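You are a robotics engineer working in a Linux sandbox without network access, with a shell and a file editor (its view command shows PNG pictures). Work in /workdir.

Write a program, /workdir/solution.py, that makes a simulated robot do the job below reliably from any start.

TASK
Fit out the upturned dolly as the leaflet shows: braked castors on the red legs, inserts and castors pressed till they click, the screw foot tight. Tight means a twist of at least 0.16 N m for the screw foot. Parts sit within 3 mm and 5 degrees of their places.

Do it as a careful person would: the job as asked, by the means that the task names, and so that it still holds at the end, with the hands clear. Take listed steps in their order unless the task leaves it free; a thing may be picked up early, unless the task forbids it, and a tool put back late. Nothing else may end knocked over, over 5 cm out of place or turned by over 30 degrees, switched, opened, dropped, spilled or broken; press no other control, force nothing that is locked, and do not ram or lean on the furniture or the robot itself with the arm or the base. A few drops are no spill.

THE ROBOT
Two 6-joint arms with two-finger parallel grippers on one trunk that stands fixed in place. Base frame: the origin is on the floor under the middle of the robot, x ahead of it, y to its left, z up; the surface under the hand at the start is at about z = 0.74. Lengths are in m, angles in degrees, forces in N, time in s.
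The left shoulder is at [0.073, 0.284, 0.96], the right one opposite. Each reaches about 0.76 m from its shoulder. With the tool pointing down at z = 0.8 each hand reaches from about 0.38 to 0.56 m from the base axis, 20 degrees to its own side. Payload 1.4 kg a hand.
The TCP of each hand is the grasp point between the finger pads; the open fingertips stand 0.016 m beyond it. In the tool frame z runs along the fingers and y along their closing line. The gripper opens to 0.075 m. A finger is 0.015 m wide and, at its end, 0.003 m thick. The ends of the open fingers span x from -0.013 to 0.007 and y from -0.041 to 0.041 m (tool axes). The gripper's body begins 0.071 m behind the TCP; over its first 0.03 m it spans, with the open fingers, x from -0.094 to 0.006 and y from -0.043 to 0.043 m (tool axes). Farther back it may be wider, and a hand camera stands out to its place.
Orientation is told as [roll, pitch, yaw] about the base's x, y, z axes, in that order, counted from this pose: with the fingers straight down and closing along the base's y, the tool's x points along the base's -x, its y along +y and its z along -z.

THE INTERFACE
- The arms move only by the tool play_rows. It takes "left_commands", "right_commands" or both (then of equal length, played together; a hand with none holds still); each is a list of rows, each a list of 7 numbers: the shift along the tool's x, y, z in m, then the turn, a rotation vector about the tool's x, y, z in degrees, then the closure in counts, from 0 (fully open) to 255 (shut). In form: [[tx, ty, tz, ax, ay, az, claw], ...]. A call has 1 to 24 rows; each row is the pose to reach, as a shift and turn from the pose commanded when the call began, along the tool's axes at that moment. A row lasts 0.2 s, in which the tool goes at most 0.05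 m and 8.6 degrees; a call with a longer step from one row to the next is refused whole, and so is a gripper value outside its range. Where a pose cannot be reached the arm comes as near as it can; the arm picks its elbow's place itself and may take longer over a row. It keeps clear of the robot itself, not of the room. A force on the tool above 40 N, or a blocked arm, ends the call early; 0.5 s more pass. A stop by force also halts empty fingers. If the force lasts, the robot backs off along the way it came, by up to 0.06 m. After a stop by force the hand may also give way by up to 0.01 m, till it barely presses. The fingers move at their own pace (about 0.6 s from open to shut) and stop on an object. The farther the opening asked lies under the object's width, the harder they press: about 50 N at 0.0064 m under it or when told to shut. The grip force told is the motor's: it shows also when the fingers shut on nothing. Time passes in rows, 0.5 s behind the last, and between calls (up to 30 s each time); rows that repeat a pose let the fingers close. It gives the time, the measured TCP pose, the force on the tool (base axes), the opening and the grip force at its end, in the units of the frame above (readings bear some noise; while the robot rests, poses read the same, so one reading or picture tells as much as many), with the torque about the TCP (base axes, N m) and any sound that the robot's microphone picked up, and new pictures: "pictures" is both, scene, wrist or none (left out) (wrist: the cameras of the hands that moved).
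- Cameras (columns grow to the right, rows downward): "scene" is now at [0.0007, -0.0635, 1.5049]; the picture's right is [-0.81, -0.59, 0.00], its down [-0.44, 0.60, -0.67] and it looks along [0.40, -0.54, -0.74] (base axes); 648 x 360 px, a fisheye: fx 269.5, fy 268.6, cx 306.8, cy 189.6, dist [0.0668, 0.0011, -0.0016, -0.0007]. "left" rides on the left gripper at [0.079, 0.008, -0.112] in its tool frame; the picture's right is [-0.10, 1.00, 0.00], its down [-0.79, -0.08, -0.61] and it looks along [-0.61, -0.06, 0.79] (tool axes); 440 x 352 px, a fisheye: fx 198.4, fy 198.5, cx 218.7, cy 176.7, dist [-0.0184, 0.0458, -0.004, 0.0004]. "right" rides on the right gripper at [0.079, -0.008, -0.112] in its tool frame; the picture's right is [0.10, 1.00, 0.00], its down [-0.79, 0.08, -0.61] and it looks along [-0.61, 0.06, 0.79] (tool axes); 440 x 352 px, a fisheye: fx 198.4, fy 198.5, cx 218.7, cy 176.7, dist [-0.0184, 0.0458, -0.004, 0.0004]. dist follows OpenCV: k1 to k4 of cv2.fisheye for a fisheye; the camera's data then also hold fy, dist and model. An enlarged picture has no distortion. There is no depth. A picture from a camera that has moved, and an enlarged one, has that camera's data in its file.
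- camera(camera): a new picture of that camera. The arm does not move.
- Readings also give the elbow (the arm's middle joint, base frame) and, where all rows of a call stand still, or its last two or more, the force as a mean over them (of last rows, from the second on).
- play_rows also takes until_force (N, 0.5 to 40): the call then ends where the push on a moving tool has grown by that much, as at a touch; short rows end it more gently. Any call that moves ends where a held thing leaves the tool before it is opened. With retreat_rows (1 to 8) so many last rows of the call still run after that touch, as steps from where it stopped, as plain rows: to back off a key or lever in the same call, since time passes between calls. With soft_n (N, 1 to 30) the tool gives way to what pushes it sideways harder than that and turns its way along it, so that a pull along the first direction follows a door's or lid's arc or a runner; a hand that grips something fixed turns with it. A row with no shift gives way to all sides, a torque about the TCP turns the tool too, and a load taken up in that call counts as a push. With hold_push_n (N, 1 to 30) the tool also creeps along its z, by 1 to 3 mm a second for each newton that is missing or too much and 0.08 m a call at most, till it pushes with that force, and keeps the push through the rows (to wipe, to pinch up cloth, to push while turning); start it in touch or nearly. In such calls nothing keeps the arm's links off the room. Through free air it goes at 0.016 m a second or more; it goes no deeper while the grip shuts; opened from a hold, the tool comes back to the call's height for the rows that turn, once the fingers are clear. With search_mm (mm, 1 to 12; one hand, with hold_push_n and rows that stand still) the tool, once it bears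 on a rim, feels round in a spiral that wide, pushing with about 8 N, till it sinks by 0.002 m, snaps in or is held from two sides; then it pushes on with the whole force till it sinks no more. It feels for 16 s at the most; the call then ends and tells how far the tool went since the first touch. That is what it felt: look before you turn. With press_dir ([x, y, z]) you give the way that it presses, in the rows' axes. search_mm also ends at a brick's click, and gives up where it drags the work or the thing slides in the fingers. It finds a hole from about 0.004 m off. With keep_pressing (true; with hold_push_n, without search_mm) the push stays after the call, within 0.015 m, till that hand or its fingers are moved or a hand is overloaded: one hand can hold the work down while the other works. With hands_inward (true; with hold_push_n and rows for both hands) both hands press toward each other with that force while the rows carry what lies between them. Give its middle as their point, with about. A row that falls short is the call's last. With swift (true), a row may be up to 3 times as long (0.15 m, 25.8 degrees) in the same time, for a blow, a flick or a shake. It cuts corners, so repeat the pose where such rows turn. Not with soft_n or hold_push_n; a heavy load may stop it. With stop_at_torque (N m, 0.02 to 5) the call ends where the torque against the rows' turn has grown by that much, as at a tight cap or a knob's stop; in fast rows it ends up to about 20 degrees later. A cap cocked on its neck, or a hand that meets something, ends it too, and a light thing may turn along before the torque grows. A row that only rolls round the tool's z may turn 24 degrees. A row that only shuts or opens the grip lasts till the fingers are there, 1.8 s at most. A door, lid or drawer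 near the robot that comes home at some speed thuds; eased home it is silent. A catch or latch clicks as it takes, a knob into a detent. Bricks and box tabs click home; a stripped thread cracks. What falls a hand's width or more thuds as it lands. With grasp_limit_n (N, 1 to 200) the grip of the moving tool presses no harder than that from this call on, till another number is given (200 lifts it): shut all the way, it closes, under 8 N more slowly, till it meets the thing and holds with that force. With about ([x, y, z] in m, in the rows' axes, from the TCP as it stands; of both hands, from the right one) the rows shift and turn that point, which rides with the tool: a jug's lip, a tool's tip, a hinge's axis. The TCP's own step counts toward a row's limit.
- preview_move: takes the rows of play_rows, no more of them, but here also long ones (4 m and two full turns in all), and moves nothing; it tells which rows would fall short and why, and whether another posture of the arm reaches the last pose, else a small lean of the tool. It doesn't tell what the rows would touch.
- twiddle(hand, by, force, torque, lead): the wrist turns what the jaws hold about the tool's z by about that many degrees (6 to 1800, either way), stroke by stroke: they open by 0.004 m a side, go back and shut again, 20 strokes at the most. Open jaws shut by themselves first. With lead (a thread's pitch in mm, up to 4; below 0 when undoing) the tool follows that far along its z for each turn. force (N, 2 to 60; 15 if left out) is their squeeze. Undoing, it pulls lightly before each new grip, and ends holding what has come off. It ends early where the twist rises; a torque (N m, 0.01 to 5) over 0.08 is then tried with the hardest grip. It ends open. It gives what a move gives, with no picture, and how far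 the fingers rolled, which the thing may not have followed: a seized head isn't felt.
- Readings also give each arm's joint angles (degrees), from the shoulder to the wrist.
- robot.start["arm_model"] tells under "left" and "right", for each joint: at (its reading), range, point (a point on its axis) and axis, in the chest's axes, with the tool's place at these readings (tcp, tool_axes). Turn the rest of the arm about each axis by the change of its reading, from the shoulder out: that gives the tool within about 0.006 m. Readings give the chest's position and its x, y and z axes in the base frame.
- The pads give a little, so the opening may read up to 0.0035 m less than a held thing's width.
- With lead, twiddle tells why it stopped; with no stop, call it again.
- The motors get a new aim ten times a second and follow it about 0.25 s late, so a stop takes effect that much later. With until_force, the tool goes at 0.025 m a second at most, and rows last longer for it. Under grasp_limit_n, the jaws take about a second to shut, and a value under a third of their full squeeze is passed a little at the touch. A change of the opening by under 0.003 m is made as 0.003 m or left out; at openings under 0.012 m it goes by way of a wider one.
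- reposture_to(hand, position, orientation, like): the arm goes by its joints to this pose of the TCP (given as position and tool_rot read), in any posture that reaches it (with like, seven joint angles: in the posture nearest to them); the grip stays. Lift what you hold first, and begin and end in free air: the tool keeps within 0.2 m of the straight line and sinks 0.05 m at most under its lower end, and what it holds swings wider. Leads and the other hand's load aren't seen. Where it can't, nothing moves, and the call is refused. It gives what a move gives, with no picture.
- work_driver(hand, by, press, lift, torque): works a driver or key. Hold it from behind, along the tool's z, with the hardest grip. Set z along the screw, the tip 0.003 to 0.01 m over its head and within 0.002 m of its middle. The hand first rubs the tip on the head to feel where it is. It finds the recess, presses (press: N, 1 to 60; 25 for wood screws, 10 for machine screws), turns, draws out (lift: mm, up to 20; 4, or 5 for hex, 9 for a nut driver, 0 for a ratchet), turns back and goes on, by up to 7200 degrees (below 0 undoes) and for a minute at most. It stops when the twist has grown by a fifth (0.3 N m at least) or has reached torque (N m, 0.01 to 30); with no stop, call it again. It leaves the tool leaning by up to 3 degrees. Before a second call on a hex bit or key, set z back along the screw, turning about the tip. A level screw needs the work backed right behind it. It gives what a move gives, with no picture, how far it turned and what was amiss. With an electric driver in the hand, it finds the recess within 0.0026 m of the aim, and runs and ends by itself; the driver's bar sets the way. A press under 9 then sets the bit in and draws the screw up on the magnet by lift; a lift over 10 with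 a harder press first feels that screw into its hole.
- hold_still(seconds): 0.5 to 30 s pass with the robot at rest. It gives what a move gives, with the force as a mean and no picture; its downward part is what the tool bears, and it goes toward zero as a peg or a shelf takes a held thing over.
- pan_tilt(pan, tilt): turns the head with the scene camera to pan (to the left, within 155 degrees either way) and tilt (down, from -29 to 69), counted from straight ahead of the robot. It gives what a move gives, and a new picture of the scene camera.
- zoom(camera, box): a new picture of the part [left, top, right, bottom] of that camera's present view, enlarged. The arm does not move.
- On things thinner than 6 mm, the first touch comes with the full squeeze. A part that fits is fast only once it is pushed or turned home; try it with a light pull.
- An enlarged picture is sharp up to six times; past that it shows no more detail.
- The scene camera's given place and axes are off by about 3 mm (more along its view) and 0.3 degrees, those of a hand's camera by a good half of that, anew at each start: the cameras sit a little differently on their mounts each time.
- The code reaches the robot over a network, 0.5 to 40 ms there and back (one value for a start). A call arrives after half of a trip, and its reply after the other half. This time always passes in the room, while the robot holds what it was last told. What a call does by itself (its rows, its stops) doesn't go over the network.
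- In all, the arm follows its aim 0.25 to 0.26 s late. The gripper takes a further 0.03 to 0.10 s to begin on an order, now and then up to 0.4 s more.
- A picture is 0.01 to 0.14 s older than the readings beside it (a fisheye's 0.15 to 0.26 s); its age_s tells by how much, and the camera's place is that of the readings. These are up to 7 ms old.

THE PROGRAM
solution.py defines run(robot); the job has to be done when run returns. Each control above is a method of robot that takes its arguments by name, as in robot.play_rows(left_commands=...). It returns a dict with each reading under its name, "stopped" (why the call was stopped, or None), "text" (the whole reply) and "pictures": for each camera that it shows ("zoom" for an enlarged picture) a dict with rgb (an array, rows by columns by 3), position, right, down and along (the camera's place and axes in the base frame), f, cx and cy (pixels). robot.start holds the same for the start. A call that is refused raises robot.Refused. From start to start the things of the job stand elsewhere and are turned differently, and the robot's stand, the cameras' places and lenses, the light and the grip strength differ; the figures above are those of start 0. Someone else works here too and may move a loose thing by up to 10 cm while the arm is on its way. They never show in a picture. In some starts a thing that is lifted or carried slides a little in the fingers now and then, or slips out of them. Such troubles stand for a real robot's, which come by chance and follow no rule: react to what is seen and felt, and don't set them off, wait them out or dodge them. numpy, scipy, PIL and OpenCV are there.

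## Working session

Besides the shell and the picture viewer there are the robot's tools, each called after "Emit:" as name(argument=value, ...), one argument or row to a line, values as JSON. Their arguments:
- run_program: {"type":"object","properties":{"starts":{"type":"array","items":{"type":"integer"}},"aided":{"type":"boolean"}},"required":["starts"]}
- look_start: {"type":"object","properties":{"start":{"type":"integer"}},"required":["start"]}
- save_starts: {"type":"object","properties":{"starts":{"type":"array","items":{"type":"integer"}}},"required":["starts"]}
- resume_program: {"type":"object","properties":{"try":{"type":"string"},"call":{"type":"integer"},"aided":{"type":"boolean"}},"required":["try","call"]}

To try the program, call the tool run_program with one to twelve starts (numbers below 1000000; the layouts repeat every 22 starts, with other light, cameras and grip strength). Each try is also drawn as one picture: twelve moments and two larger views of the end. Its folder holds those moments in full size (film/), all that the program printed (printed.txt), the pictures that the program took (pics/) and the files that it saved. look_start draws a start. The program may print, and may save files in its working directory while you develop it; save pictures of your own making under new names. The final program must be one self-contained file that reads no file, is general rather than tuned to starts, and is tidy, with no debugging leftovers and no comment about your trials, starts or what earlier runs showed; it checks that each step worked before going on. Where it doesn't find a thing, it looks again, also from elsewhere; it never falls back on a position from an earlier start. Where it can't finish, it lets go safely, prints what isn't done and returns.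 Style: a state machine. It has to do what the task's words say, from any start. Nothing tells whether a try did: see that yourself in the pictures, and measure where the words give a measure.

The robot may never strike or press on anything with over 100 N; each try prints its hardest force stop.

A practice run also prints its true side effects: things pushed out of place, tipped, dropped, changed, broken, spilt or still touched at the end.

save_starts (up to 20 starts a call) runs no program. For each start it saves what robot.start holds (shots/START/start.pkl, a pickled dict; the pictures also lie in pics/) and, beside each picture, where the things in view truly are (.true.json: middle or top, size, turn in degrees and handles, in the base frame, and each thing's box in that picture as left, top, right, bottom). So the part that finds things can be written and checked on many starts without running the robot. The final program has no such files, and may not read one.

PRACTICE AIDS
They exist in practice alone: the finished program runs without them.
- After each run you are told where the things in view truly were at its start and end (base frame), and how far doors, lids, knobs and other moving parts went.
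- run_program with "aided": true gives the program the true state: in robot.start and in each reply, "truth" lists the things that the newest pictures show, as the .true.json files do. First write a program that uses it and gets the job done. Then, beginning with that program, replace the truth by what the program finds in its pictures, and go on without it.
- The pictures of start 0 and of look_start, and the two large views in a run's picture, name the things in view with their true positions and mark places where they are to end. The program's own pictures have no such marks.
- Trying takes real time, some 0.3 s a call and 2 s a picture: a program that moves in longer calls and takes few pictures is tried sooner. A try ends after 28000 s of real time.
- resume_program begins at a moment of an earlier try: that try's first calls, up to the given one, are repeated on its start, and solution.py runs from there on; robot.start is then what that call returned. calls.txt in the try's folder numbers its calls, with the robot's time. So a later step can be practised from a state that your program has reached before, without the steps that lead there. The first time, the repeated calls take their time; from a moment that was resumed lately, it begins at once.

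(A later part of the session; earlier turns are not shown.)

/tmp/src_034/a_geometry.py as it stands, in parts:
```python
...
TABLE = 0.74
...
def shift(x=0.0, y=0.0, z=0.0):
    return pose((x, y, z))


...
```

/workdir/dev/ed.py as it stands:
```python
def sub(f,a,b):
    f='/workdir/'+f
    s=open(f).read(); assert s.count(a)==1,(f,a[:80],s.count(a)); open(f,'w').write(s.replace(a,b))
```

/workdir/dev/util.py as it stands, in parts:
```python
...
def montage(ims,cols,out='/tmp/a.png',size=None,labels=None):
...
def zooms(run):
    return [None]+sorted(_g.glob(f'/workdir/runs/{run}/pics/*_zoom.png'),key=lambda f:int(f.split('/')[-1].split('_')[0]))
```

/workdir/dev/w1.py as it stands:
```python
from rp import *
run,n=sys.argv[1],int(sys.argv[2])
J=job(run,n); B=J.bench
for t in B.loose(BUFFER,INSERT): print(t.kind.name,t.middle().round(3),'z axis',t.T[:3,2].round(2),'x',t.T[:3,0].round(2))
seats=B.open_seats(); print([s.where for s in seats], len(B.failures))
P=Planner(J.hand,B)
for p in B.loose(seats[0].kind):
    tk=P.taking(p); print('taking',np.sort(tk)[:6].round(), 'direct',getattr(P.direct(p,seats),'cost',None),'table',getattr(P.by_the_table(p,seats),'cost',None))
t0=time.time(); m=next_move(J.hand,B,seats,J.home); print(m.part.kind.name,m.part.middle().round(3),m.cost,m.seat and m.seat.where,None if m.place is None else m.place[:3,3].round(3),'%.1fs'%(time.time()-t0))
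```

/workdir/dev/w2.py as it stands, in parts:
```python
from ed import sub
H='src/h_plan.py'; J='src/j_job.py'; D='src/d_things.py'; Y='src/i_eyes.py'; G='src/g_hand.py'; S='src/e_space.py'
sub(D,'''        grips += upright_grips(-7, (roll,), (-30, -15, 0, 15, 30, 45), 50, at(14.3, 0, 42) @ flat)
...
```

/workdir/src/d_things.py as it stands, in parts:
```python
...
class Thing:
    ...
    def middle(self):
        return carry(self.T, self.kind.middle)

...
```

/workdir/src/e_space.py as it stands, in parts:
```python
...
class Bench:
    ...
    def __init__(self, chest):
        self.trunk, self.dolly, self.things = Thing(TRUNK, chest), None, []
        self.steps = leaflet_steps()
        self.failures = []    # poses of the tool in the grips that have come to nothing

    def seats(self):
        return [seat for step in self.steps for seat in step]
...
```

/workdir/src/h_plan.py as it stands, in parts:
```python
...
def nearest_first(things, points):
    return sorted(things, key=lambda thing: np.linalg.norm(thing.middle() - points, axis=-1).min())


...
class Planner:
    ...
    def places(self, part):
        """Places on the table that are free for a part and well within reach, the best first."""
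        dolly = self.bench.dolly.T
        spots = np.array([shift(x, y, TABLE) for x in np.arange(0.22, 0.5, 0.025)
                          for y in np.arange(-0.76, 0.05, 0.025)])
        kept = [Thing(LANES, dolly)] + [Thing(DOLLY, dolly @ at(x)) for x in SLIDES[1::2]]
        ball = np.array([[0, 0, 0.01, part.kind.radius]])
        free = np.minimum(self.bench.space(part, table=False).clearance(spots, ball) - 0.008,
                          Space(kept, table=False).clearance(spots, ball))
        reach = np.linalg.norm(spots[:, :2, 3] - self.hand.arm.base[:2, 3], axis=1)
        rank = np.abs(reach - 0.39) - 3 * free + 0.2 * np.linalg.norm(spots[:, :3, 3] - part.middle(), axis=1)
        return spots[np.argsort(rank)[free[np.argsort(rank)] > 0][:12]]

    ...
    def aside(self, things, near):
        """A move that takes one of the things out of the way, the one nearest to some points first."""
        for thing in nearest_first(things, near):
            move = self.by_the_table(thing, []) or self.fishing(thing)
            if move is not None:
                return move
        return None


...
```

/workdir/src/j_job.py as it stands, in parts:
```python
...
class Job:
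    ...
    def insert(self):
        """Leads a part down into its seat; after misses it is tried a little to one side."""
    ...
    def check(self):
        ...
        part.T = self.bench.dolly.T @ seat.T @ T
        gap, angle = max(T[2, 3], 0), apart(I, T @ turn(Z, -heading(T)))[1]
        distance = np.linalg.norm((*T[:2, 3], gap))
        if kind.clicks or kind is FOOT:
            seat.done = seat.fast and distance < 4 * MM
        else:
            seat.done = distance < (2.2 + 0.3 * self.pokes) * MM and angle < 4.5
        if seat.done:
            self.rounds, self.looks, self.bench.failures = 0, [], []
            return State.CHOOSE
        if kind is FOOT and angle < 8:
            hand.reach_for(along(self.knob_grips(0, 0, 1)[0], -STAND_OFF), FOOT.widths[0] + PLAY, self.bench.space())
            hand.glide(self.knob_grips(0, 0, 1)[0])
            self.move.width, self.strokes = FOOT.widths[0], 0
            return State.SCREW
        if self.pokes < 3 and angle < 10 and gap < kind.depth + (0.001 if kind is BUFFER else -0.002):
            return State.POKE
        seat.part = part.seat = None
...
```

```bash
cd /workdir; python - <<'E'
import sys; sys.path.insert(0,'dev')
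from ed import sub
sub('src/e_space.py','''        self.failures = []    # poses of the tool in the grips that have come to nothing
''','''        self.failures = []    # poses of the tool in the grips that have come to nothing
        self.crowded = []     # points on the table where a part has been in the way
''')
sub('src/h_plan.py','''        spots = np.array([shift(x, y, TABLE) for x in np.arange(0.22, 0.5, 0.025)
                          for y in np.arange(-0.76, 0.05, 0.025)])
''','''        grid = itertools.product(np.arange(0.22, 0.5, 0.025), np.arange(-0.76, 0.05, 0.025))
        spots = np.array([shift(*spot, TABLE) for spot in grid
                          if all(np.linalg.norm(spot - point[:2]) > 0.05 for point in self.bench.crowded)])
''')
sub('src/h_plan.py','''        for thing in nearest_first(things, near):
            move = self.by_the_table''','''        for thing in nearest_first(things, near):
            self.bench.crowded.append(thing.middle())
            move = self.by_the_table''')
sub('src/j_job.py','''            self.rounds, self.looks, self.bench.failures = 0, [], []
''','''            self.rounds, self.looks, self.bench.failures, self.bench.crowded = 0, [], [], []
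''')
E
cd dev; python w1.py 044_start41 220 | tail -1; python w1.py 044_start41 91 | tail -1; python w1.py 044_start41 31 | tail -1; grep -n -A60 DROPPED ../runs/044_start38/log.txt | grep -E "LOOK|>>>|FOUND|LEAVE|load|FINISH|SURVEY|reloc" | cut -c1-200 | head -40
```

```text
leg insert [ 0.222 -0.661  0.756] 40.14382456073456 None [ 0.22  -0.61   0.761] 2.5s
leg insert [ 0.266 -0.601  0.756] 40.03804922661457 None [ 0.22  -0.66   0.761] 2.8s
leg insert [ 0.447 -0.598  0.756] 40.17642684013489 None [ 0.395 -0.56   0.761] 4.5s
171:>>> grasp: DROPPED screw foot
174-   FOUND screw foot [0.326, -0.016, 0.757] up [-0.31  0.95  0.09] 
178-LOOK t=460 call=234 bumper ring[0.33 0.03] -> [0.3  0.04] cost 40 lean 0
179-   reloc #52 bumper ring [0.33 0.03] 233/0.92 x4 [-2.2  0.7  1.3  0.5]
184-   load #54 215/0.92 x2  [-0.47 -0.03  0.06] [ 0.62 -0.28 -0.31] w 52.4
186-LEAVE t=503 call=248 
188-LOOK t=507 call=251 screw foot[ 0.33 -0.02] -> [ 0.37 -0.21] cost 258 lean 20
189-   reloc #55 screw foot [ 0.33 -0.02] 162/0.78 x45 [-2.9  0.7 -0.7  8.1]
191-LOOK t=515 call=254 screw foot[ 0.32 -0.02] -> middle boss cost 226 lean 29
192-   reloc #56 screw foot [ 0.32 -0.02] 69/0.77 x37 [ 3.  -1.  -1.5 13.6]
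194-LOOK t=526 call=257 screw foot[ 0.33 -0.02] -> [ 0.37 -0.19] cost 226 lean 11
195-   reloc #57 screw foot [ 0.33 -0.02] 120/0.58 x4 [-1.4  1.3 -1.5  5.5]
200-   load #59 84/0.47 x11  [0. 0. 0.] [0. 0. 0.] w 40.8
202-LEAVE t=561 call=271 
204-LOOK t=565 call=274 screw foot[ 0.37 -0.21] -> middle boss cost 175 lean 30
205-   reloc #60 screw foot [ 0.37 -0.21] 50/0.32 x4 None
207-   FOUND screw foot [0.371, -0.208, 0.755] up [-0.93  0.19  0.3 ] 
211-LOOK t=581 call=280 screw foot[ 0.37 -0.21] -> middle boss cost 198 lean 40
212-   reloc #62 screw foot [ 0.37 -0.21] 87/0.66 x3 [ 1.3 -0.9 -2.1  2.5]
217-   load #64 83/0.99 x2  [ 0.06 -0.02  0.11] [-0.54 -0.32  0.46] w 41.1
229-   load #65 81/0.99 x2  [-0.57  0.28  0.39] [ 0.48 -0.43 -0.88] w 41.1
```

```bash
cd /workdir; cat src/i_eyes.py src/f_find.py
```

```text
# ---------------------------------------------------------------- keeping track with the cameras

class Eyes:
    """Keeps the bench and the hand's calibration in step with what the cameras show."""

    def __init__(self, hand, bench):
        self.hand, self.bench, self.model = hand, bench, hand.model
        self.upset = set()    # kinds of which a part has gone astray and may have toppled

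    def blockers(self, *but):
        held = [] if self.hand.part in (None, *but) else self.hand.load().solids()
        return self.hand.solids() + held + self.bench.solids(*but)

    def missing(self, kind):
        """How many parts of a kind are not surely accounted for."""
        known = sum(thing.kind is kind and thing.sure for thing in self.bench.things + [self.hand.part] if thing)
        return sum(seat.kind is kind for seat in self.bench.seats()) - known

    def any_missing(self):
        return any(self.missing(kind) for kind in PARTS)

    def scene_views(self, pan, tilt):
        """The head camera's whole picture, and enlargements along the table."""
        robot = self.hand.robot
        picture = self.hand.arm.note(robot.pan_tilt(pan=pan, tilt=tilt))["pictures"]["scene"]
        zooms = [zoom_on(robot, "scene", picture, camera_pose(picture), np.array([0.42, y, TABLE]), 0.27)
                 for y in (-0.38, -0.06, -0.68)]
        return [View(each) for each in [picture] + zooms]

    def find_fixtures(self, views):
        """Finds the dolly, the leaflet and the rack; one that is known is corrected if it has clearly been moved."""
        bench = self.bench
        for kind, order in ((DOLLY, (1, 0)), (LEAFLET, (0,)), (RACK, (2, 0))):
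            known = bench.of(kind)
            blockers = self.blockers(*bench.work() if known and kind is DOLLY else known)
            found = next((thing for k in order for thing in search(kind, views[k], blockers, 1)), None)
            if found and not known:
                bench.things.append(found)
                if kind is DOLLY:
                    bench.dolly = found
                    self.model.put_dolly(found.T, 0, 0)
            elif found and np.linalg.norm(found.middle() - known[0].middle()) > 0.02:
                if kind is DOLLY:
                    self.model.put_dolly(pose(self.model.base()[:3, 3] - self.hand.arm.base[:3, 3]) @ found.T, 8, 1)
                    bench.move_dolly(self.model.dolly())
                else:
                    known[0].T = found.T

    def find_parts(self, view, sure):
        """Adds the missing parts that a view shows."""
        for rack in self.bench.of(RACK):
            if any(self.missing(kind) for kind in (FOOT, PLAIN, BRAKED)):
                self.add(search_rack(rack, view, self.blockers(rack)), sure)
        for kind in PARTS:
            upset = sure and kind in self.upset
            if self.missing(kind) and (upset or not kind.head):
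                self.add(search(kind, view, self.blockers(), self.missing(kind), upset), sure)

    def add(self, parts, sure):
        """Takes in the parts that have been found, but not their drawings on the leaflet."""
        leaflet = Space(self.bench.of(LEAFLET), table=False)
        for part in parts:
            if self.missing(part.kind) and leaflet.clearance(part.T[None], part.kind.balls())[0] > -8 * MM:
                part.sure = sure
                self.bench.things.append(part)
        self.bench.forget(part for part in self.bench.loose() if not part.sure and not self.missing(part.kind))

    def in_sight(self, thing, view):
        """Whether a view would show most of a thing's outline."""
        middle = thing.middle()
        if (middle - view.camera[:3, 3]) @ view.camera[:3, 2] < 0.05 or not view.shows(view.pixels(middle), 25):
            return False
        whole, seen = (len(thing.kind.shape.outline(thing.T, view, others)[0]) for others in ([], self.blockers(thing)))
        return seen > 0.7 * whole

    def relocate(self, thing, view, reach):
        """The fit of a thing within reach mm of where it is thought to be, or None."""
        kind, blockers = thing.kind, self.blockers(thing)
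        fit = locate(kind, spun(thing), view, blockers, reach, thing.propped)
        if thing.propped and kind.head:
            near = fit_shape(kind.shape, thing.T, [view], belief(3, 3), (4, 2, 1, 0.6), blockers)
            head = (thing.T @ kind.head[1])[:3, 3]
            fit = near if near.good(0.52) else fullest([near, fit, locate_by_head(kind, [head], view, blockers)])
        if fit is not None:
            fit.T = nearest_turn(kind, fit.T, thing.T)
        return fit

    def trim(self, thing, view):
        """Corrects the pose of a thing that is known to within a few millimetres; tells whether that worked."""
        prior = belief(3, 4) if thing.propped else lying_belief(thing.T, 3, 1.2, 0.5, 4)
        fit = fit_shape(thing.kind.shape, thing.T, [view], prior, (4, 2, 1, 0.6), self.blockers(thing))
        if fit.good(thing.likeness() - 0.1):
            thing.T = fit.T
        return thing.T is fit.T

    def refresh(self, view):
        """Corrects the places of the things in a view, forgets the parts that are gone and looks for the missing."""
        for part in self.bench.loose():
            if self.in_sight(part, view):
                fit = self.relocate(part, view, 15)
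                if fit and fit.good(part.likeness()):
                    part.T, part.sure = fit.T if part.propped else levelled(view, fit.T, part.T[2, 3]), True
                elif fit is None and np.linalg.norm(part.middle() - view.camera[:3, 3]) < 0.36:
                    self.bench.forget([part])
                    self.upset.update([part.kind] if part.sure else [])
        self.find_parts(view, True)

    def find_dolly(self, view, q=None):
        """Fits the dolly in a view of the hand's camera and learns from it; gives the pose that this view shows."""
        model, dolly = self.model, self.bench.dolly
        q = self.hand.arm.q if q is None else q
        guess, view = model.dolly(), view.taken_from(model.camera(q))
        blockers = self.blockers(dolly) if q is self.hand.arm.q else hand_solids(model.tool(q), OPENING)
        model.put_dolly(guess, 0.25, 0.08)
        fit = fit_shape(DOLLY.shape, guess, [view], model.dolly_belief(q) / 9, (4, 2, 1, 0.6), blockers)
        if fit.expected < 30:
            return guess
        if not fit.good(0.62, 20):
            pushed = np.linalg.inv(belief((8, 8, 1), (0.1, 0.1, 3)))
            prior = np.linalg.inv(np.linalg.inv(model.dolly_belief(q) / 9) + pushed)
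            start = slide_to_match(DOLLY.shape, guess, view, blockers, 25, 3)[1]
            fit = max(fit, fit_shape(DOLLY.shape, guess, [view], prior, (8, 5, 3, 2, 1, 0.6), blockers, start),
                      key=lambda other: other.share)
            if not fit.good(0.5, 25):
                raise Astray("the dolly is not where it was")
        seen = inverse(view.camera) @ fit.T
        if model.surprise(q, seen, fit.information) > 40:
            model.put_dolly(guess, 6, 2)
        model.learn(q, seen, fit.information)
        self.bench.move_dolly(model.dolly())
        return model.camera(q) @ seen

    def find_load(self, view):
        """Measures how the part sits between the fingers; where the picture is unclear, the last measure stays."""
        hand = self.hand
        view, shape, guess = view.taken_from(self.model.camera()), hand.load_shape(), hand.load().T
        blockers = self.blockers(hand.part)
        fit, looser = (fit_shape(shape, guess, [view], belief(2.5, degrees), (4, 3, 2, 1, 0.6, 0.5), blockers)
                       for degrees in (0.7 if hand.part.kind is BUFFER else 2, 5))
        fit = looser if looser.worth() > 1.1 * fit.worth() else fit
        if not fit.good(hand.part.kind.likeness + 0.08):
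            for tilt in range(-40, 41, 10):
                leaning = hand.tool() @ at(z=8) @ turn(Y, tilt) @ at(z=-8) @ hand.hold
                start = slide_to_match(shape, leaning, view, blockers, 10, 1)[1]
                other = fit_shape(shape, leaning, [view], belief(4, 6), (4, 3, 2, 1, 0.6, 0.5), blockers, start)
                between = abs((inverse(hand.tool()) @ other.T)[1, 3] - hand.hold[1, 3]) < 0.004
                if between and other.good(hand.part.kind.likeness) and other.worth() > 1.08 * fit.worth():
                    fit = other
        if fit.good(0.5):
            hand.hold = inverse(hand.tool()) @ fit.T

    def seated(self, seat, view):
        """The pose of a seat's part in the frame of the seat, or None if it does not show there."""
        part, kind = seat.part, seat.kind
        dolly = self.find_dolly(view)
        view, home, blockers = view.taken_from(self.model.camera()), dolly @ seat.T, self.blockers(part)
        now = dolly @ inverse(self.bench.dolly.T) @ part.T
        guesses = [now @ turn(Z, yaw) for yaw in (0, 15, 30)] if kind is FOOT else [now]
        prior = belief((1, 1, 2), (1, 1, 0.7) if kind in (BUFFER, INSERT) else (2, 2, 8))
        fits = [fit_shape(kind.shape, T, [view], prior, (3, 2, 1, 0.6), blockers) for T in guesses]
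        if not any(fit.good(0.66) for fit in fits):
            fits += [fit_shape(kind.shape, home @ shift(z=out), [view], belief(3, 8), (5, 3, 2, 1, 0.6), blockers)
                     for out in np.arange(0, kind.depth + 0.004, 0.004)]
        if not any(fit.good(0.66) for fit in fits):
            for side, tilt in itertools.product(range(0, 360, 45), (12, 25)):
                cocked = home @ shift(z=kind.depth - 0.004) @ turn(Z, side) @ turn(X, tilt) @ turn(Z, -side)
                start = slide_to_match(kind.shape, cocked, view, blockers, 10, 1.5)[1]
                fits.append(fit_shape(kind.shape, cocked, [view], belief(5, 10), (5, 3, 2, 1, 0.6), blockers, start))
        fit = max(fits, key=lambda other: other.share * min(other.found, 40))
        return nearest_turn(kind, inverse(home) @ fit.T, I) if fit.good(0.5, 20) else None

    def viewpoint_for(self, thing):
        """Another pose of the hand, from which the camera sees the most of a part, with the dolly round it."""
        poses = self.hand.viewpoints(thing.middle(), 0.11, self.bench.space())[:40]
        poses = [T for T in poses if apart(T, self.hand.tool())[1] > 15 or apart(T, self.hand.tool())[0] > 0.03]
        lens, others = View(self.hand.robot.start["pictures"]["right"]), self.bench.solids(thing)
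        shown = [len(thing.kind.shape.outline(thing.T, lens.taken_from(T @ self.model.mount()), others)[0]) - k / 2
                 for k, T in enumerate(poses)]
        if not shown:
            raise Trouble(f"no free place to look at the {thing.kind.name} from")
        return poses[np.argmax(shown)]


# ---------------------------------------------------------------- finding things

CELL = 0.003
GROUND = np.stack(np.meshgrid(np.arange(0.12, 0.85, CELL), np.arange(-0.95, 0.25, CELL), TABLE), -1)[:, :, 0]

# Tests on the logarithms of red, green and blue, taken against the table's.
COLOURS = {"blue": lambda r, g, b: b - r > 0.75,
           "yellow": lambda r, g, b: (g - b > 0.55) & (g > -0.5),
           "black": lambda r, g, b: (r < -0.75) & (g < -0.55) & (b - r < 0.75),
           "white": lambda r, g, b: (b > 0.3) & (g > 0.1),
           "grey": lambda r, g, b: (b - r > 0.28) & (b - r < 0.75) & (g > -0.7) & (g < 0.2),
           "wood": lambda r, g, b: (r - b > 0.12) & (g < -0.15) & (r - g < 0.5)}


def hidden(view, points, blockers, depth=1.2):
    """Which points have a blocker before them, or behind them within so many times their distance."""
    eye = view.camera[:3, 3]
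    return np.any([solid.first_hit(eye, points - eye) < depth for solid in blockers] + [np.zeros(len(points))], axis=0)


def table_tone(view, blockers):
    """The logarithms of the table's colour in a view, or None if too little of it shows."""
    bare = GROUND[::3, ::3].reshape(-1, 3)
    bare = bare[view.shows(view.pixels(bare)) & (np.abs(bare[:, :2] - (0.4, -0.38)) < (0.2, 0.45)).all(1)]
    bare = bare[~hidden(view, bare, blockers)]
    return np.median(np.log(view.sample(view.pixels(bare)[None], 1.0)[0] + 6), axis=0) if len(bare) > 30 else None


def coloured(kind, view, pixels, tone):
    return COLOURS[kind.colour](*np.moveaxis(np.log(view.sample(pixels, 1.0) + 6) - tone, -1, 0)) & view.shows(pixels)


def convincing(kind, fit, view, tone):
    """Whether a fit has found most of a part's whole outline, with the part's colour inside it."""
    _, pixels, normals, _ = kind.shape.outline(fit.T, view, [])
    filled = coloured(kind, view, (pixels - 3 * normals)[None], tone).mean()
    needed = np.clip(0.66 * len(pixels), 75, 170 if kind.head else 200)
    if kind is FOOT:
        needed = max(0.45 * len(pixels), 95)
    return fit.found > needed and filled >= kind.solidity


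def colour_spots(kind, view, blockers, tone, upset):
    """Places where a patch of the kind's colour and size lies, the likeliest first; if upset, also on other things."""
    points = GROUND + Z * carry(kind.rests[0], kind.middle)[2]
    mask = coloured(kind, view, view.pixels(points), tone)
    mask[mask] = ~hidden(view, points[mask], blockers, 0.8 if upset else 1.2)
    size = 0.45 * (kind.head[0] if kind.head else kind).radius / CELL
    inner, outer = (cv2.GaussianBlur(mask.astype(np.float32), (0, 0), size * k, borderType=cv2.BORDER_CONSTANT)
                    for k in (1, 2))
    worth = inner - outer
    peaks = (worth == maximum_filter(worth, int(3 * size))) & (worth > 0.04)
    if upset:
        steps = np.int32([3 * size * turn(Z, angle)[:2, 0] for angle in range(0, 360, 45)])
        worth = inner - np.max([np.roll(inner, step, (0, 1)) for step in steps], axis=0)
    return points[peaks][np.argsort(-worth[peaks])]


def lying_belief(T, across, height, tilt, spin):
    """Information on the pose T of a thing that lies on the table, in the thing's own axes."""
    axes = np.kron(np.eye(2), T[:3, :3])
    return axes.T @ belief((across, across, height), (tilt, tilt, spin)) @ axes


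def poses_about(kind, rest, place):
    """The ways a thing of that kind can lie in one of its rests with its middle over a place."""
    period, middle = 360 // len(kind.turns) if abs(rest[2, 2]) > 0.99 else 360, carry(rest, kind.middle)
    return [shift(place[0], place[1], TABLE) @ turn(Z, yaw) @ shift(-middle[0], -middle[1]) @ rest
            for yaw in range(0, period, 15 if kind.radius < 0.1 else 6)]


def propped_poses(kind, view, place):
    """Poses of a part that leans on something or lies on top of it, with its middle in line with a place."""
    poses = []
    leanings = [(0, 0.027), (15, 0.02), (25, 0), (48, 0)] + [(70, 0), (90, 0), (80, 0.03)] * (kind is RING)
    spins = range(0, 90 if kind is RING else 360, 30)
    for tilt, above in leanings:
        for yaw, spin in itertools.product(range(0, 360, 30) if tilt else (0,), spins):
            T = turn(Z, yaw) @ turn(Y, tilt) @ turn(Z, spin) @ kind.rests[0]
            middle = carry(T, kind.middle)
            height = TABLE + above + middle[2] - carry(T, kind.points)[:, 2].min()
            poses.append(pose(view.at_height(view.pixels(place), height) - middle) @ T)
    return poses


def spun(thing):
    """A thing's pose, turned about the upright through its middle in all the ways that look different."""
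    period = 360 // len(thing.kind.turns) if abs(thing.T[2, 2]) > 0.9 else 360
    return [pose(thing.middle()) @ turn(Z, yaw) @ pose(-thing.middle()) @ thing.T for yaw in range(0, period, 15)]


def levelled(view, T, height):
    """The pose moved along the line of sight to a known height."""
    return pose(view.at_height(view.pixels(T[:3, 3]), height), T[:3, :3])


def nearest_turn(kind, T, like):
    return min(T @ kind.turns, key=lambda other: apart(other, like)[1])


def fullest(fits):
    """The fit that has found the most of its outline, in number and in share."""
    return max(filter(None, fits), key=lambda fit: fit.found * fit.share, default=None)


def locate(kind, guesses, view, blockers, reach, propped=False):
    """The best fit of a thing within reach mm of one of the guessed poses; None if nothing like it is there."""
    slack = kind.radius / MM * (7 if kind.radius < 0.1 else 3) * DEG
    slid = []
    for T in guesses:
        score, swung = slide_to_match(kind.shape, T, view, blockers, reach, slack / 2)
        before, after = carry(T, kind.middle), carry(swung, kind.middle)
        slid.append((score, pose(view.at_height(view.pixels(after), before[2]) - before) @ T))
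    slid.sort(key=lambda entry: -entry[0])
    reaches = [r for r in (16, 10, 6, 4) if r < 2 * slack] + [3, 2, 1.2, 0.8]
    height, tilt = (12, 10) if propped else (0.8 * slack, 0.1 * slack)
    fits = [fit_shape(kind.shape, T, [view], lying_belief(T, reach, height, tilt, 15), reaches, blockers)
            for score, T in slid[:12 if propped else 4] if score > max(0.25, 0.8 * slid[0][0])]
    fits = [fit for fit in fits if fit.good(0.33)]
    return fullest(fits) if propped and (kind.head or kind in (WHEEL, KNOB)) else max(fits, key=Fit.worth, default=None)


def locate_by_head(kind, places, view, blockers):
    """The best fit of a part whose head is near one of the places, however it lies; None if there is none."""
    head, T = kind.head
    guesses = [pose(place) @ turn(Z, yaw) @ turn(Y, tilt) for place in places for tilt in range(0, 91, 18)
               for yaw in np.arange(0, 360 if tilt < 90 else 180, 18 / max(np.sin(tilt * DEG), 0.05))]
    fit = locate(head, guesses, view, blockers, 16, True)
    if fit is None or not fit.good(0.5, 65):
        return None
    sight = unit(carry(inverse(fit.T), view.camera[:3, 3]))
    free = [fit.T @ turn(sight, mirror) @ turn(X, side) @ turn(Z, spin) @ inverse(T) for mirror in (0, 180)
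            for side in (0, 180) for spin in range(0, 360 // len(kind.turns), 12)]
    level = [pose(fit.T[:3, 3]) @ turn(Z, yaw) @ pose(axes=rest[:3, :3]) @ pose(-T[:3, 3])
             for rest in (I, *kind.rests) for yaw in range(0, 360, 15)]
    possible = [[T for T in guesses if carry(T, kind.points)[:, 2].min() > TABLE - 0.02] for guesses in (free, level)]
    fit, last = fullest(locate(kind, guesses, view, blockers, 4, True) for guesses in possible), None
    while fit is not last and fit.good(0.4, 70):
        middle, last = carry(fit.T, kind.middle), fit
        deeper = [pose(unit(middle - view.camera[:3, 3]) * k * MM) @ fit.T for k in (-25, -12, 12, 25, 40)]
        turned = [pose(middle) @ turn(axis, k) @ pose(-middle) @ fit.T for axis in (X, Y, Z) for k in (-15, 15)]
        fit = fullest([fit] + [locate(kind, guesses, view, blockers, 6, True) for guesses in (deeper, turned)])
    return fit


def recognise(kind, view, place, blockers, tone, upset):
    """The thing of that kind at a spot of its colour, or None; one that is upset may lie in any way."""
    reach, fits = min(0.55 * kind.radius / MM, 70), []
    if kind.head:
        places = [view.at_height(view.pixels(place), TABLE + height) for height in (0.015, 0.04, 0.07, 0.1)]
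        fit = locate_by_head(kind, places, view, blockers)
        if fit is None:
            return None
        fits, place, reach = [(fit, None)], view.at_height(view.pixels(carry(fit.T, kind.middle)), place[2]), 8
    elif upset:
        fits = [(locate(kind, propped_poses(kind, view, place), view, blockers, reach, True), None)]
    fits += [(locate(kind, poses_about(kind, rest, place), view, blockers, reach), rest)
             for rest in (kind.rests if upset else kind.rests[:1])]
    fits = [(fit, rest) for fit, rest in fits
            if fit and fit.good(kind.likeness) and (kind not in PARTS or convincing(kind, fit, view, tone))]
    if not fits:
        return None
    fit, rest = max(fits, key=lambda entry: entry[0].share - 0.08 * (entry[1] is None))
    sunk = max(TABLE - 0.004 - carry(fit.T, kind.points)[:, 2].min(), 0)
    thing = Thing(kind, levelled(view, fit.T, fit.T[2, 3] + sunk if rest is None else TABLE + rest[2, 3]))
    thing.propped = rest is None
    return None if kind is PLAIN and castor_sort(fit.T, view, blockers) is BRAKED else thing


def search(kind, view, blockers, count, upset=False):
    """Up to count things of a kind that lie on the table and are not among the blockers."""
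    found, tone = [], table_tone(view, blockers)
    if tone is None:
        return found
    for place in colour_spots(kind, view, blockers, tone, upset)[:count + 5]:
        others = [solid for thing in found for solid in thing.solids()]
        if len(found) < count and not hidden(view, place[None], others)[0]:
            thing = recognise(kind, view, place, list(blockers) + others, tone, upset)
            found += [thing] if thing else []
    return found


def search_rack(rack, view, blockers):
    """The castors and the foot that stand in the rack's holes."""
    found = []
    for y in RACK_SLOTS:
        slot = rack.T @ at(0, y, RACK_TOP)
        if any(solid.distance(carry(slot, Z * 0.02)) < 0.01 for solid in blockers):
            continue
        fits = [(locate(kind, [slot @ turn(Z, yaw) for yaw in yaws], view, blockers, 8), kind)
                for kind, yaws in ((PLAIN, range(0, 360, 15)), (FOOT, (0, 15, 30)))]
        fits = [(fit.share, fit.T, kind) for fit, kind in fits if fit and fit.good(kind.likeness)]
        if fits:
            _, T, kind = max(fits, key=lambda entry: entry[0])
            kind = castor_sort(T, view, blockers) if kind is PLAIN else kind
            if kind is not None:
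                found.append(Thing(kind, levelled(view, T, slot[2, 3] + (2 * MM if kind is FOOT else 0))))
    return found


def castor_sort(T, view, blockers):
    """Braked or plain, by the red pedal; None if the pedal's place does not show."""
    points = carry(T, np.array(list(itertools.product((28, 32, 36, 40, 44), (-9, -6, -3, 0, 3, 6, 9), (16,)))) * MM)
    points = points[~hidden(view, points, list(blockers) + Thing(PLAIN, T).solids(), 1.0)]
    if len(points) < 4:
        return None
    red, green, _ = np.log(view.sample(view.pixels(points)[None], 0.6)[0] + 6).T
    return BRAKED if np.mean(red - green > 0.6) > 0.25 else PLAIN
```

```bash
cd /workdir; sed -n '217,400p' runs/044_start38/log.txt | grep -v "^      F\|settle" | cut -c1-170 | head -90
```

```text
   load #64 83/0.99 x2  [ 0.06 -0.02  0.11] [-0.54 -0.32  0.46] w 41.1
   dolly #64 214/1.00 x1 [0.16 0.68 0.11] local [ 0.39 -0.15  0.29]
INSERT t=612 call=291 
CARRY t=629 call=301 
   load #65 81/0.99 x2  [-0.57  0.28  0.39] [ 0.48 -0.43 -0.88] w 41.1
   dolly #65 210/1.00 x1 [-0.06  0.09 -0.01] local [-0.11 -0.2   0.45]
INSERT t=630 call=303 
CARRY t=650 call=315 
   load #66 82/1.00 x2  [ 0.1  -0.07 -0.64] [ 0.44 -0.08 -0.68] w 40.9
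   dolly #66 208/1.00 x1 [-0.22  0.08  0.03] local [-0.22  0.03  0.26]
INSERT t=652 call=317 
RELEASE t=664 call=324 twist 0.02
CHECK t=668 call=327 
   dolly #67 223/1.00 x1 [-0.21 -0.04  0.04] local [-0.09 -0.    0.29]
   seated #67 screw foot 49/0.25 x25 None 
   dolly #68 172/0.90 x1 [ 0.18 -0.48 -0.02] local [-0.1  -0.22  0.16]
   seated #68 screw foot 57/0.24 x25 None 
   dolly #69 220/0.96 x1 [ 0.2  -0.09 -0.02] local [ 0.19 -0.13  0.26]
   seated #69 screw foot 54/0.26 x25 None 
SEARCH t=680 call=333 
   parts #70 missing [1, 0, 0, 0, 0, 0]
SEARCH t=686 call=335 
   FOUND screw foot [0.369, -0.463, 0.788] up [ 0.02 -0.01 -1.  ] 
   parts #71 missing [0, 0, 0, 0, 0, 0]
SEARCH t=701 call=337 
CHOOSE t=701 call=337 
LOOK t=701 call=337 screw foot[ 0.37 -0.46] -> FISH cost 132 lean 0
   reloc #72 screw foot [ 0.37 -0.46] 149/0.88 x4 [ 1.4 -0.3 -1.5  0.9]
GRASP t=718 call=341 
   trim #73 153/0.87 x1 True [2.85 0.26 0.32]
CARRY t=734 call=349 
   load #74 112/0.91 x2  [ 0.67 -0.48 -0.02] [-0.74 -0.54 -0.07] w 8.5
LAY t=743 call=352 
LEAVE t=746 call=354 
SEARCH t=751 call=357 
   FOUND screw foot [0.388, -0.205, 0.786] up [ 0.01 -0.01 -1.  ] 
   parts #75 missing [0, 0, 0, 0, 0, 0]
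SEARCH t=754 call=359 
CHOOSE t=754 call=359 
LOOK t=754 call=359 screw foot[ 0.39 -0.2 ] -> FISH cost 140 lean 0
   reloc #76 screw foot [ 0.39 -0.2 ] 145/0.85 x4 [-0.3  0.8  0.7  0.2]
GRASP t=765 call=362 
   trim #77 157/0.87 x1 True [-0.29 -1.21  0.4 ]
CARRY t=778 call=368 
   load #78 131/0.88 x2  [1.19 0.54 0.24] [0.34 0.05 0.22] w 8.4
LAY t=784 call=371 
LEAVE t=787 call=373 
SEARCH t=792 call=376 
   FOUND screw foot [0.357, -0.26, 0.755] up [-0.94 -0.19  0.28] 
   parts #79 missing [0, 0, 0, 0, 0, 0]
SEARCH t=800 call=379 
CHOOSE t=800 call=379 
LOOK t=800 call=379 screw foot[ 0.36 -0.26] -> [ 0.37 -0.24] cost 345 lean 22
   reloc #80 screw foot [ 0.36 -0.26] 157/0.75 x3 [ 0.6  0.1 -0.8  5.7]
GRASP t=816 call=383 
   trim #81 145/0.69 x1 True [ 1.3   0.44 -0.87]
CARRY t=829 call=390 
   load #82 101/0.66 x2  [-0.09 -0.06 -0.59] [ 0.32  1.31 -0.03] w 41.3
LAY t=837 call=393 
LEAVE t=840 call=395 
CHOOSE t=845 call=398 
LOOK t=845 call=398 screw foot[ 0.37 -0.26] -> middle boss cost 194 lean 30
   reloc #83 screw foot [ 0.37 -0.26] 111/0.70 x3 [-0.4  0.   0.9  1. ]
GRASP t=857 call=403 
   trim #84 96/0.73 x1 True [-1.22  0.32  0.51]
CARRY t=868 call=409 
   load #85 107/0.76 x2  [-2.32 -0.91 -0.66] [-1.81 -5.76  2.91] w 40.8
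   load #86 111/0.79 x2  [-0.67 -0.93 -1.67] [-0.79 -1.6   1.55] w 40.8
   dolly #86 204/0.92 x1 [-0.1  -0.06  0.01] local [-0.09 -0.34  0.16]
INSERT t=877 call=414 
CARRY t=901 call=428 
   load #87 104/0.72 x2  [-0.59 -1.35 -1.92] [ 0.66 -1.72  1.2 ] w 40.6
   dolly #87 202/0.94 x1 [ 0.14 -0.1  -0.04] local [-0.3  -0.82  0.26]
INSERT t=902 call=430 
RELEASE t=911 call=435 twist 0.00
CHECK t=916 call=438 
   dolly #88 207/0.92 x1 [-0.08 -0.03  0.03] local [-0.11 -0.29  0.49]
   seated #88 screw foot 43/0.30 x25 None 
   dolly #89 174/0.90 x1 [ 0.23 -0.14 -0.05] local [ 0.19 -0.16  0.17]
   seated #89 screw foot 50/0.22 x25 None 
   dolly #90 210/0.93 x1 [-0.    0.1  -0.02] local [0.4  0.04 0.12]
   seated #90 screw foot 56/0.23 x25 None 
SEARCH t=928 call=444 
   parts #91 missing [1, 0, 0, 0, 0, 0]
SEARCH t=935 call=447 
   FOUND screw foot [0.345, -0.418, 0.772] up [-0.92 -0.17 -0.35] 
   parts #92 missing [0, 0, 0, 0, 0, 0]
SEARCH t=950 call=449 
CHOOSE t=950 call=449 
LOOK t=950 call=449 screw foot[ 0.34 -0.42] -> FISH cost 248 lean 0
```

```bash
cd /workdir; grep -n -B8 -A10 "no free way" runs/044_start35/log.txt | cut -c1-200; cat src/g_hand.py
```

```text
167-      F 0.0 gap 14.9 side 0.5 up 0.2 [-1.7  1.1  0.2]
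168-      F 1.1 gap 10.7 side 0.3 up -0.4 [-1.7  0.1  0.3]
169-      F 1.1 gap 5.3 side -0.6 up -0.6 [-1.5  1.1  2.3]
170-      F 1.1 gap 2.0 side 0.8 up -0.4 [-3.2  5.6  1.1]
171-PRESS t=476 call=239 
172-      F 4.5 gap -2.1 side 1.5 up -0.6 [ 3.   0.7 -3.3]
173-RELEASE t=477 call=240 twist 0.08
174-CHECK t=482 call=243 
175:>>> check: no free way for the hand
176-RECOVER t=482 call=243 
177-SEARCH t=490 call=247 
178-CHOOSE t=490 call=247 
179-CHECK t=490 call=247 
180-   dolly #50 57/0.88 x1 [ 0.92 -0.53  0.37] local [-1.53 -1.1   0.83]
181-   seated #50 end buffer 61/0.98 x1 [-0.7   0.48 -0.26 -0.18 -0.1  -0.57] 
182-CHOOSE t=495 call=249 
183-LOOK t=495 call=249 screw foot[ 0.38 -0.13] -> middle boss cost 1 lean 1
184-   reloc #51 screw foot [ 0.38 -0.13] 123/0.82 x3 [ 3.9  0.8 -1.1  0.6]
185-GRASP t=500 call=252 


# ---------------------------------------------------------------- the working hand

MARGIN = 0.014       # room kept round the hand on its way
STAND_OFF = 0.05     # from where the hand looks at a part before it takes it
PAD_GIVE = 0.0015    # by which the opening reads less than a held thing's width


class Trouble(Exception):
    """A step did not go as it should."""


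class Astray(Trouble):
    """The table is no longer as it was found."""


def hand_pose(x, y, z, yaw=0, tilt=0, roll=0):
    """The pose of the tool at a place in mm, turned from pointing straight down."""
    return at(x, y, z) @ turn(Z, yaw) @ turn(Y, -tilt) @ turn(X, roll) @ pose(axes=FLIPPED)


def eased(a, b):
    """Joint aims from a to b that start and end gently."""
    count = int(np.abs((b - a) * (1.4, 1.4, 1.2, 1, 1, 1)).max() / 5.2) + 2
    return list(a + (b - a) * (1 - np.cos(np.linspace(0, np.pi, count + 1)[1:, None])) / 2)


def line_between(A, B, step):
    """Poses on the straight way from A to B, at most step metres and 6 degrees apart."""
    move = to_step(inverse(A) @ B)
    count = int(max(np.linalg.norm(move[:3]) / step, np.linalg.norm(move[3:]) / DEG / 6)) + 1
    return np.array([A @ to_pose(move * k / count) for k in range(1, count + 1)])


def zoom_on(robot, name, picture, camera, point, radius):
    """An enlarged picture of a ball in space, from a camera at a pose whose lens is that of the picture."""
    view = View(picture, camera)
    distance = np.linalg.norm(point - camera[:3, 3])
    half = min(max(view.focal[0] * np.arctan(radius / distance), 37), view.size.min() / 2)
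    middle = np.clip(view.pixels(np.asarray(point)), half, view.size - half)
    return robot.zoom(camera=name, box=[int(v) for v in np.r_[middle - half, middle + half]])["pictures"]["zoom"]


class Hand:
    """The right hand with its camera, moved by where it truly is."""

    def __init__(self, robot):
        self.robot, self.arm = robot, Arm(robot, "right")
        self.model = Calibration(self.arm)
        self.part = self.hold = None    # what it holds, and that part's pose in the tool's frame
        self.span = 0.0                 # the held part's width between the pads
        self.bias = np.zeros(6)         # what the aims have to add for the joints to rest where they should
        self.trunk = Space([Thing(TRUNK, self.arm.chest)], table=False)
        self.chance = np.random.default_rng(0)

    def tool(self):
        return self.model.tool()

    def solids(self):
        return hand_solids(self.tool(), self.arm.width)

    def balls(self):
        balls = hand_balls(round(self.arm.width, 3))
        return balls if self.part is None else np.r_[balls, self.part.kind.balls(self.hold)]

    def load(self):
        """The held part, where it is now."""
        self.part.T = self.tool() @ self.hold
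        return self.part

    def has(self, span):
        """Whether the fingers have stopped on something of about that width."""
        return -0.006 < self.arm.width + PAD_GIVE - span < 0.004

    def load_shape(self):
        """The held part's shape as the grip squashes it."""
        kind = self.part.kind
        ratio = min((self.arm.width + PAD_GIVE) / self.span, 1.0)
        return kind.shape.squashed(self.hold[1, :3], ratio) if kind.soft else kind.shape

    def zoom(self, point, radius):
        lens = self.robot.start["pictures"]["right"]
        picture = zoom_on(self.robot, "right", lens, self.model.camera(), point, radius)
        return View(picture, self.model.camera())

    def room(self, poses):
        """Degrees left to the joints' limits, or millimetres to the trunk as the robot's own guard reckons them."""
        q = self.model.joints(poses)
        room = joint_room(q).reshape(-1)
        read = self.arm.base @ link_poses(q.reshape(-1, 6)[room > 0])[-1]
        balls = hand_balls(OPENING) * (1, 1, 1, 0.6)
        room[room > 0] = np.minimum(room[room > 0], self.trunk.clearance(read, balls) / MM)
        return room.reshape(q.shape[:-1])

    def joints(self, poses):
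        q = self.model.joints(poses)
        if np.min(joint_room(q)) < min(0.5, joint_room(self.arm.aim) - 0.5):
            raise Trouble("a pose is out of reach")
        return q

    def play(self, aims, **options):
        self.arm.play(aims, **options)
        hindrance = self.arm.hindrance
        if hindrance:
            self.arm.anchor()
            raise Trouble(f"the arm was stopped ({hindrance})")

    def relax(self):
        """Stops pushing on whatever the hand touches."""
        self.play(list(np.linspace(self.arm.aim, self.arm.q + self.bias, 3)[1:]))

    def fingers(self, opening, limit=200):
        self.arm.claw = float(255 * (1 - min(opening, OPENING) / OPENING))
        self.play([self.arm.aim] * (4 if limit == 200 else 7), grasp_limit_n=limit)

    def line_to(self, T, step):
        return self.joints(line_between(self.model.tool(self.arm.aim - self.bias), T, step)) + self.bias

    def glide(self, T, step=0.01):
        """Moves the tool along a straight line, and lets it come to rest."""
        aims = list(self.line_to(T, step))
        self.play(aims + 2 * aims[-1:])

    def settle(self, T, within=0.4 * MM):
        """Glides to a pose in free air and works off what the joints' friction and sag leave."""
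        q, way = self.joints(T), list(self.line_to(T, 0.01))
        for attempt in range(7):
            self.play(way + shaken(q + self.bias))
            way = []
            if apart(self.tool(), T)[0] < within + 0.15 * MM * attempt:
                break
            self.bias = np.clip(self.bias + 0.3 * (q - self.arm.q), -2 * FRICTION, 2 * FRICTION)

    def creep(self, poses, point=None, force=0):
        """Goes through poses with a tremor that frees the joints, and presses at a point with a force."""
        q = self.joints(poses)
        if point is not None:
            q = q + SERVO_GIVE * joint_torques(self.model.links(q), point, force)
        self.play(q + self.bias + TREMOR * (-1) ** np.arange(len(q))[:, None])

    def route(self, goal, space):
        """Corners of a way through joint space to the goal that keeps clear of everything, or None."""
        start, balls = self.arm.aim, self.balls()
        ends = self.model.tool(np.array([start, goal]))
        end_room = space.clearance(ends, balls)
        for attempt in range(400):
            lifts = self.chance.normal(0, (0.3, 1, 0.7, 0.7, 0.2, 0.5), (2, 6)) * min(attempt / 3 + 4, 22)
            lifts[:, 1] = -np.abs(lifts[:, 1])
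            detour = [(start + goal) / 2 + lifts[0]] if attempt % 3 == 1 else [start + lifts[0], goal + lifts[1]]
            corners = [start, *detour, goal] if attempt else [start, goal]
            path = np.vstack([np.linspace(a, b, int(np.abs(b - a).max() / 1.5) + 2)
                              for a, b in zip(corners, corners[1:])])
            if joint_room(path).min() < min(2, *joint_room(path[[0, -1]])):
                continue
            tools = self.model.tool(path)
            gone = np.linalg.norm(tools[:, None, :3, 3] - ends[:, :3, 3], axis=-1)
            if np.all(space.clearance(tools, balls) >= np.minimum((end_room + 0.25 * gone).min(1) - MM, MARGIN)):
                return corners
        return None

    def travel(self, goal, space):
        """Takes the hand to a pose, or to joint angles, round whatever stands in the way."""
        corners = self.route(self.joints(goal) if goal.ndim == 2 else goal, space)
        if corners is None:
            raise Trouble("no free way for the hand")
        aims = [q for a, b in zip(corners, corners[1:]) for q in eased(a, b)]
        self.play(aims + 2 * aims[-1:])
        lag = np.abs(self.arm.q - self.arm.aim).max()
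        if lag > 1.6:
            self.arm.anchor()
            if lag > 4:
                raise Trouble("the arm has not got to its aim")
            self.play(3 * corners[-1:])

    def reach_for(self, T, opening, space):
        """Travels to a pose, to stand there with that opening; the fingers stay the narrower way meanwhile."""
        if opening < self.arm.width:
            self.fingers(opening)
        self.travel(T, space)
        if opening > self.arm.width + 2 * MM:
            self.fingers(opening)

    def reachable(self, A, B):
        """The farthest pose on the straight way from A to B that the arm can follow."""
        way = np.concatenate([[A], line_between(A, B, 0.005)])
        return way[np.cumprod(self.room(way[1:]) > 1).sum()]

    def let_go(self, opening):
        """Stops pushing, opens the fingers and draws them back along their length."""
        T, self.part = self.tool(), None
        self.relax()
        self.fingers(opening)
        self.glide(self.reachable(T, T @ shift(z=-STAND_OFF)))

    def rise(self, space):
        """Lifts the hand out from among the things, straight up or back along the fingers."""
        T = self.tool()
        if space.clearance(T[None], self.balls())[0] < MARGIN:
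            goals = [self.reachable(T, pose(STAND_OFF * way) @ T) for way in (-T[:3, 2], Z)]
            self.glide(max(goals, key=lambda goal: space.clearance(line_between(T, goal, 0.012), self.balls()).mean()))

    def viewpoints(self, point, distance, space):
        """Free poses from which the camera faces a point, the most comfortable first."""
        bearing = np.arctan2(*(point - self.arm.base[:3, 3])[1::-1]) / DEG
        swings, tilts, shares = (0, -25, 25, -55, 55, -85, 85), (0, 10, 20, 30, 40, -10, -20), (1, 0.8, 0.6)
        options = sorted(itertools.product(swings, tilts, shares),
                         key=lambda option: abs(option[0]) / 2 + abs(option[1]) + 70 * (1 - option[2]))
        poses = np.array([pose(point) @ turn(Z, bearing) @ turn(Y, -tilt) @ turn(Z, swing)
                          @ pose(axes=FLIPPED) @ shift(-0.02, 0, -distance * share) for swing, tilt, share in options])
        poses = poses[self.room(poses) > 5]
        return poses[space.clearance(poses, self.balls()) > MARGIN]

    def find_fingers(self, views):
        """Corrects the camera's given place on the hand by where the wide open fingers show in its views."""
        lever = adjoint(self.arm.mount)
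        prior = np.linalg.inv(lever @ np.linalg.inv(belief(2.0, 0.15)) @ lever.T)
        fit = fit_shape(FINGERS, I, [view.taken_from(self.arm.mount) for view in views], prior, (5, 3, 2, 1, 0.7))
        if fit.good(0.45, 60):
            self.arm.mount = inverse(fit.T) @ self.arm.mount
```

```bash
cd /workdir; for r in $(ls runs | cut -c1-3 | sort -u | tail -16); do n=$(ls -d runs/${r}_* | wc -l); d=$(grep -l DROPPED runs/${r}_*/log.txt 2>/dev/null | wc -l); echo "run $r n=$n dropdev=$d: $(for f in runs/${r}_*/log.txt; do awk -v s=${f#*start} '/^LOOK/{k=$4" "$5; sub(/\[.*/,"",k)} /^>>>/ && !/DROPPED/ && (/left the/) {printf "%s:%s; ", s+0, k}' $f 2>/dev/null; done)"; done | cut -c1-260
```

```text
run 029 n=3 dropdev=0: 
run 030 n=3 dropdev=0: 
run 031 n=1 dropdev=0: 
run 032 n=2 dropdev=0: 
run 033 n=4 dropdev=0: 
run 034 n=12 dropdev=0: 
run 035 n=2 dropdev=0: 12:bumper ring; 
run 036 n=6 dropdev=0: 
run 037 n=1 dropdev=0: 
run 038 n=6 dropdev=0: 
run 039 n=4 dropdev=0: 
run 040 n=12 dropdev=0: 22:plain castor; 24:braked castor; 
run 041 n=6 dropdev=0: 
run 042 n=1 dropdev=0: 24:braked castor; 
run 043 n=12 dropdev=12: 11:plain castor; 3:screw foot; 
run 044 n=12 dropdev=11: 29:screw foot; 
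```

```bash
cd /workdir/dev; grep -n -A12 "FISH cost 288" ../runs/044_start48/log.txt | cut -c1-160 | head -14;  grep -A7 "FISH cost 2[578]" ../runs/044_start46/log.txt | grep -v "^S\|^R\|parts\|^C"| cut -c1-160 | head -12; python - <<'E'
from util import *
ims=[];L=[]
for run,ns in (('044_start48',(123,128,129)),('044_start46',(128,129,130)),('044_start29',(158,160,161))):
    Zs=zooms(run)
    for n in ns: ims.append((255*(np.array(Image.open(Zs[n]).convert('RGB'))/255.)**.7).astype(np.uint8)); L.append(run[-2:]+'#%d'%n)
montage(ims,3,size=430,labels=L)
E
```

```text
547:LOOK t=1583 call=734 braked castor[ 0.32 -0.32] -> FISH cost 288 lean 0
548-   reloc #128 braked castor [ 0.32 -0.32] 53/0.58 x3 [ 1.6  1.3 -3.9  2.2]
549-GRASP t=1591 call=737 
550-   trim #129 21/0.64 x1 False [0. 0. 0.]
551->>> grasp: the braked castor is no longer before the fingers
552-RECOVER t=1594 call=739 
553-SEARCH t=1600 call=743 
554-   parts #130 missing [0, 0, 0, 0, 0, 0]
555-SEARCH t=1602 call=745 
556-CHOOSE t=1602 call=745 
557-LOOK t=1602 call=745 braked castor[ 0.32 -0.32] -> FISH cost 343 lean 0
558-   reloc #131 braked castor [ 0.32 -0.32] 56/0.77 x9 [ 2.3  1.  -0.1  2. ]
559-GRASP t=1607 call=747 
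LOOK t=1479 call=721 braked castor[ 0.55 -0.14] -> FISH cost 272 lean 15
   reloc #129 braked castor [ 0.55 -0.14] 90/0.69 x76 [-3.3  0.9  2.6  2.2]
GRASP t=1504 call=724 
   trim #130 166/0.48 x1 True [-2.48  2.44  5.62]
   settle [-0.8   0.47 -1.02]
>>> grasp: the fingers have missed the braked castor
--
LOOK t=1542 call=738 braked castor[ 0.56 -0.15] -> FISH cost 278 lean 30
   reloc #132 braked castor [ 0.56 -0.15] 197/0.54 x13 [ 0.4 -1.8  3.5  4.4]
GRASP t=1564 call=741 
   trim #133 172/0.54 x1 True [-1.11 -0.62 -1.6 ]
   settle [-0.64  0.16  0.09]
```

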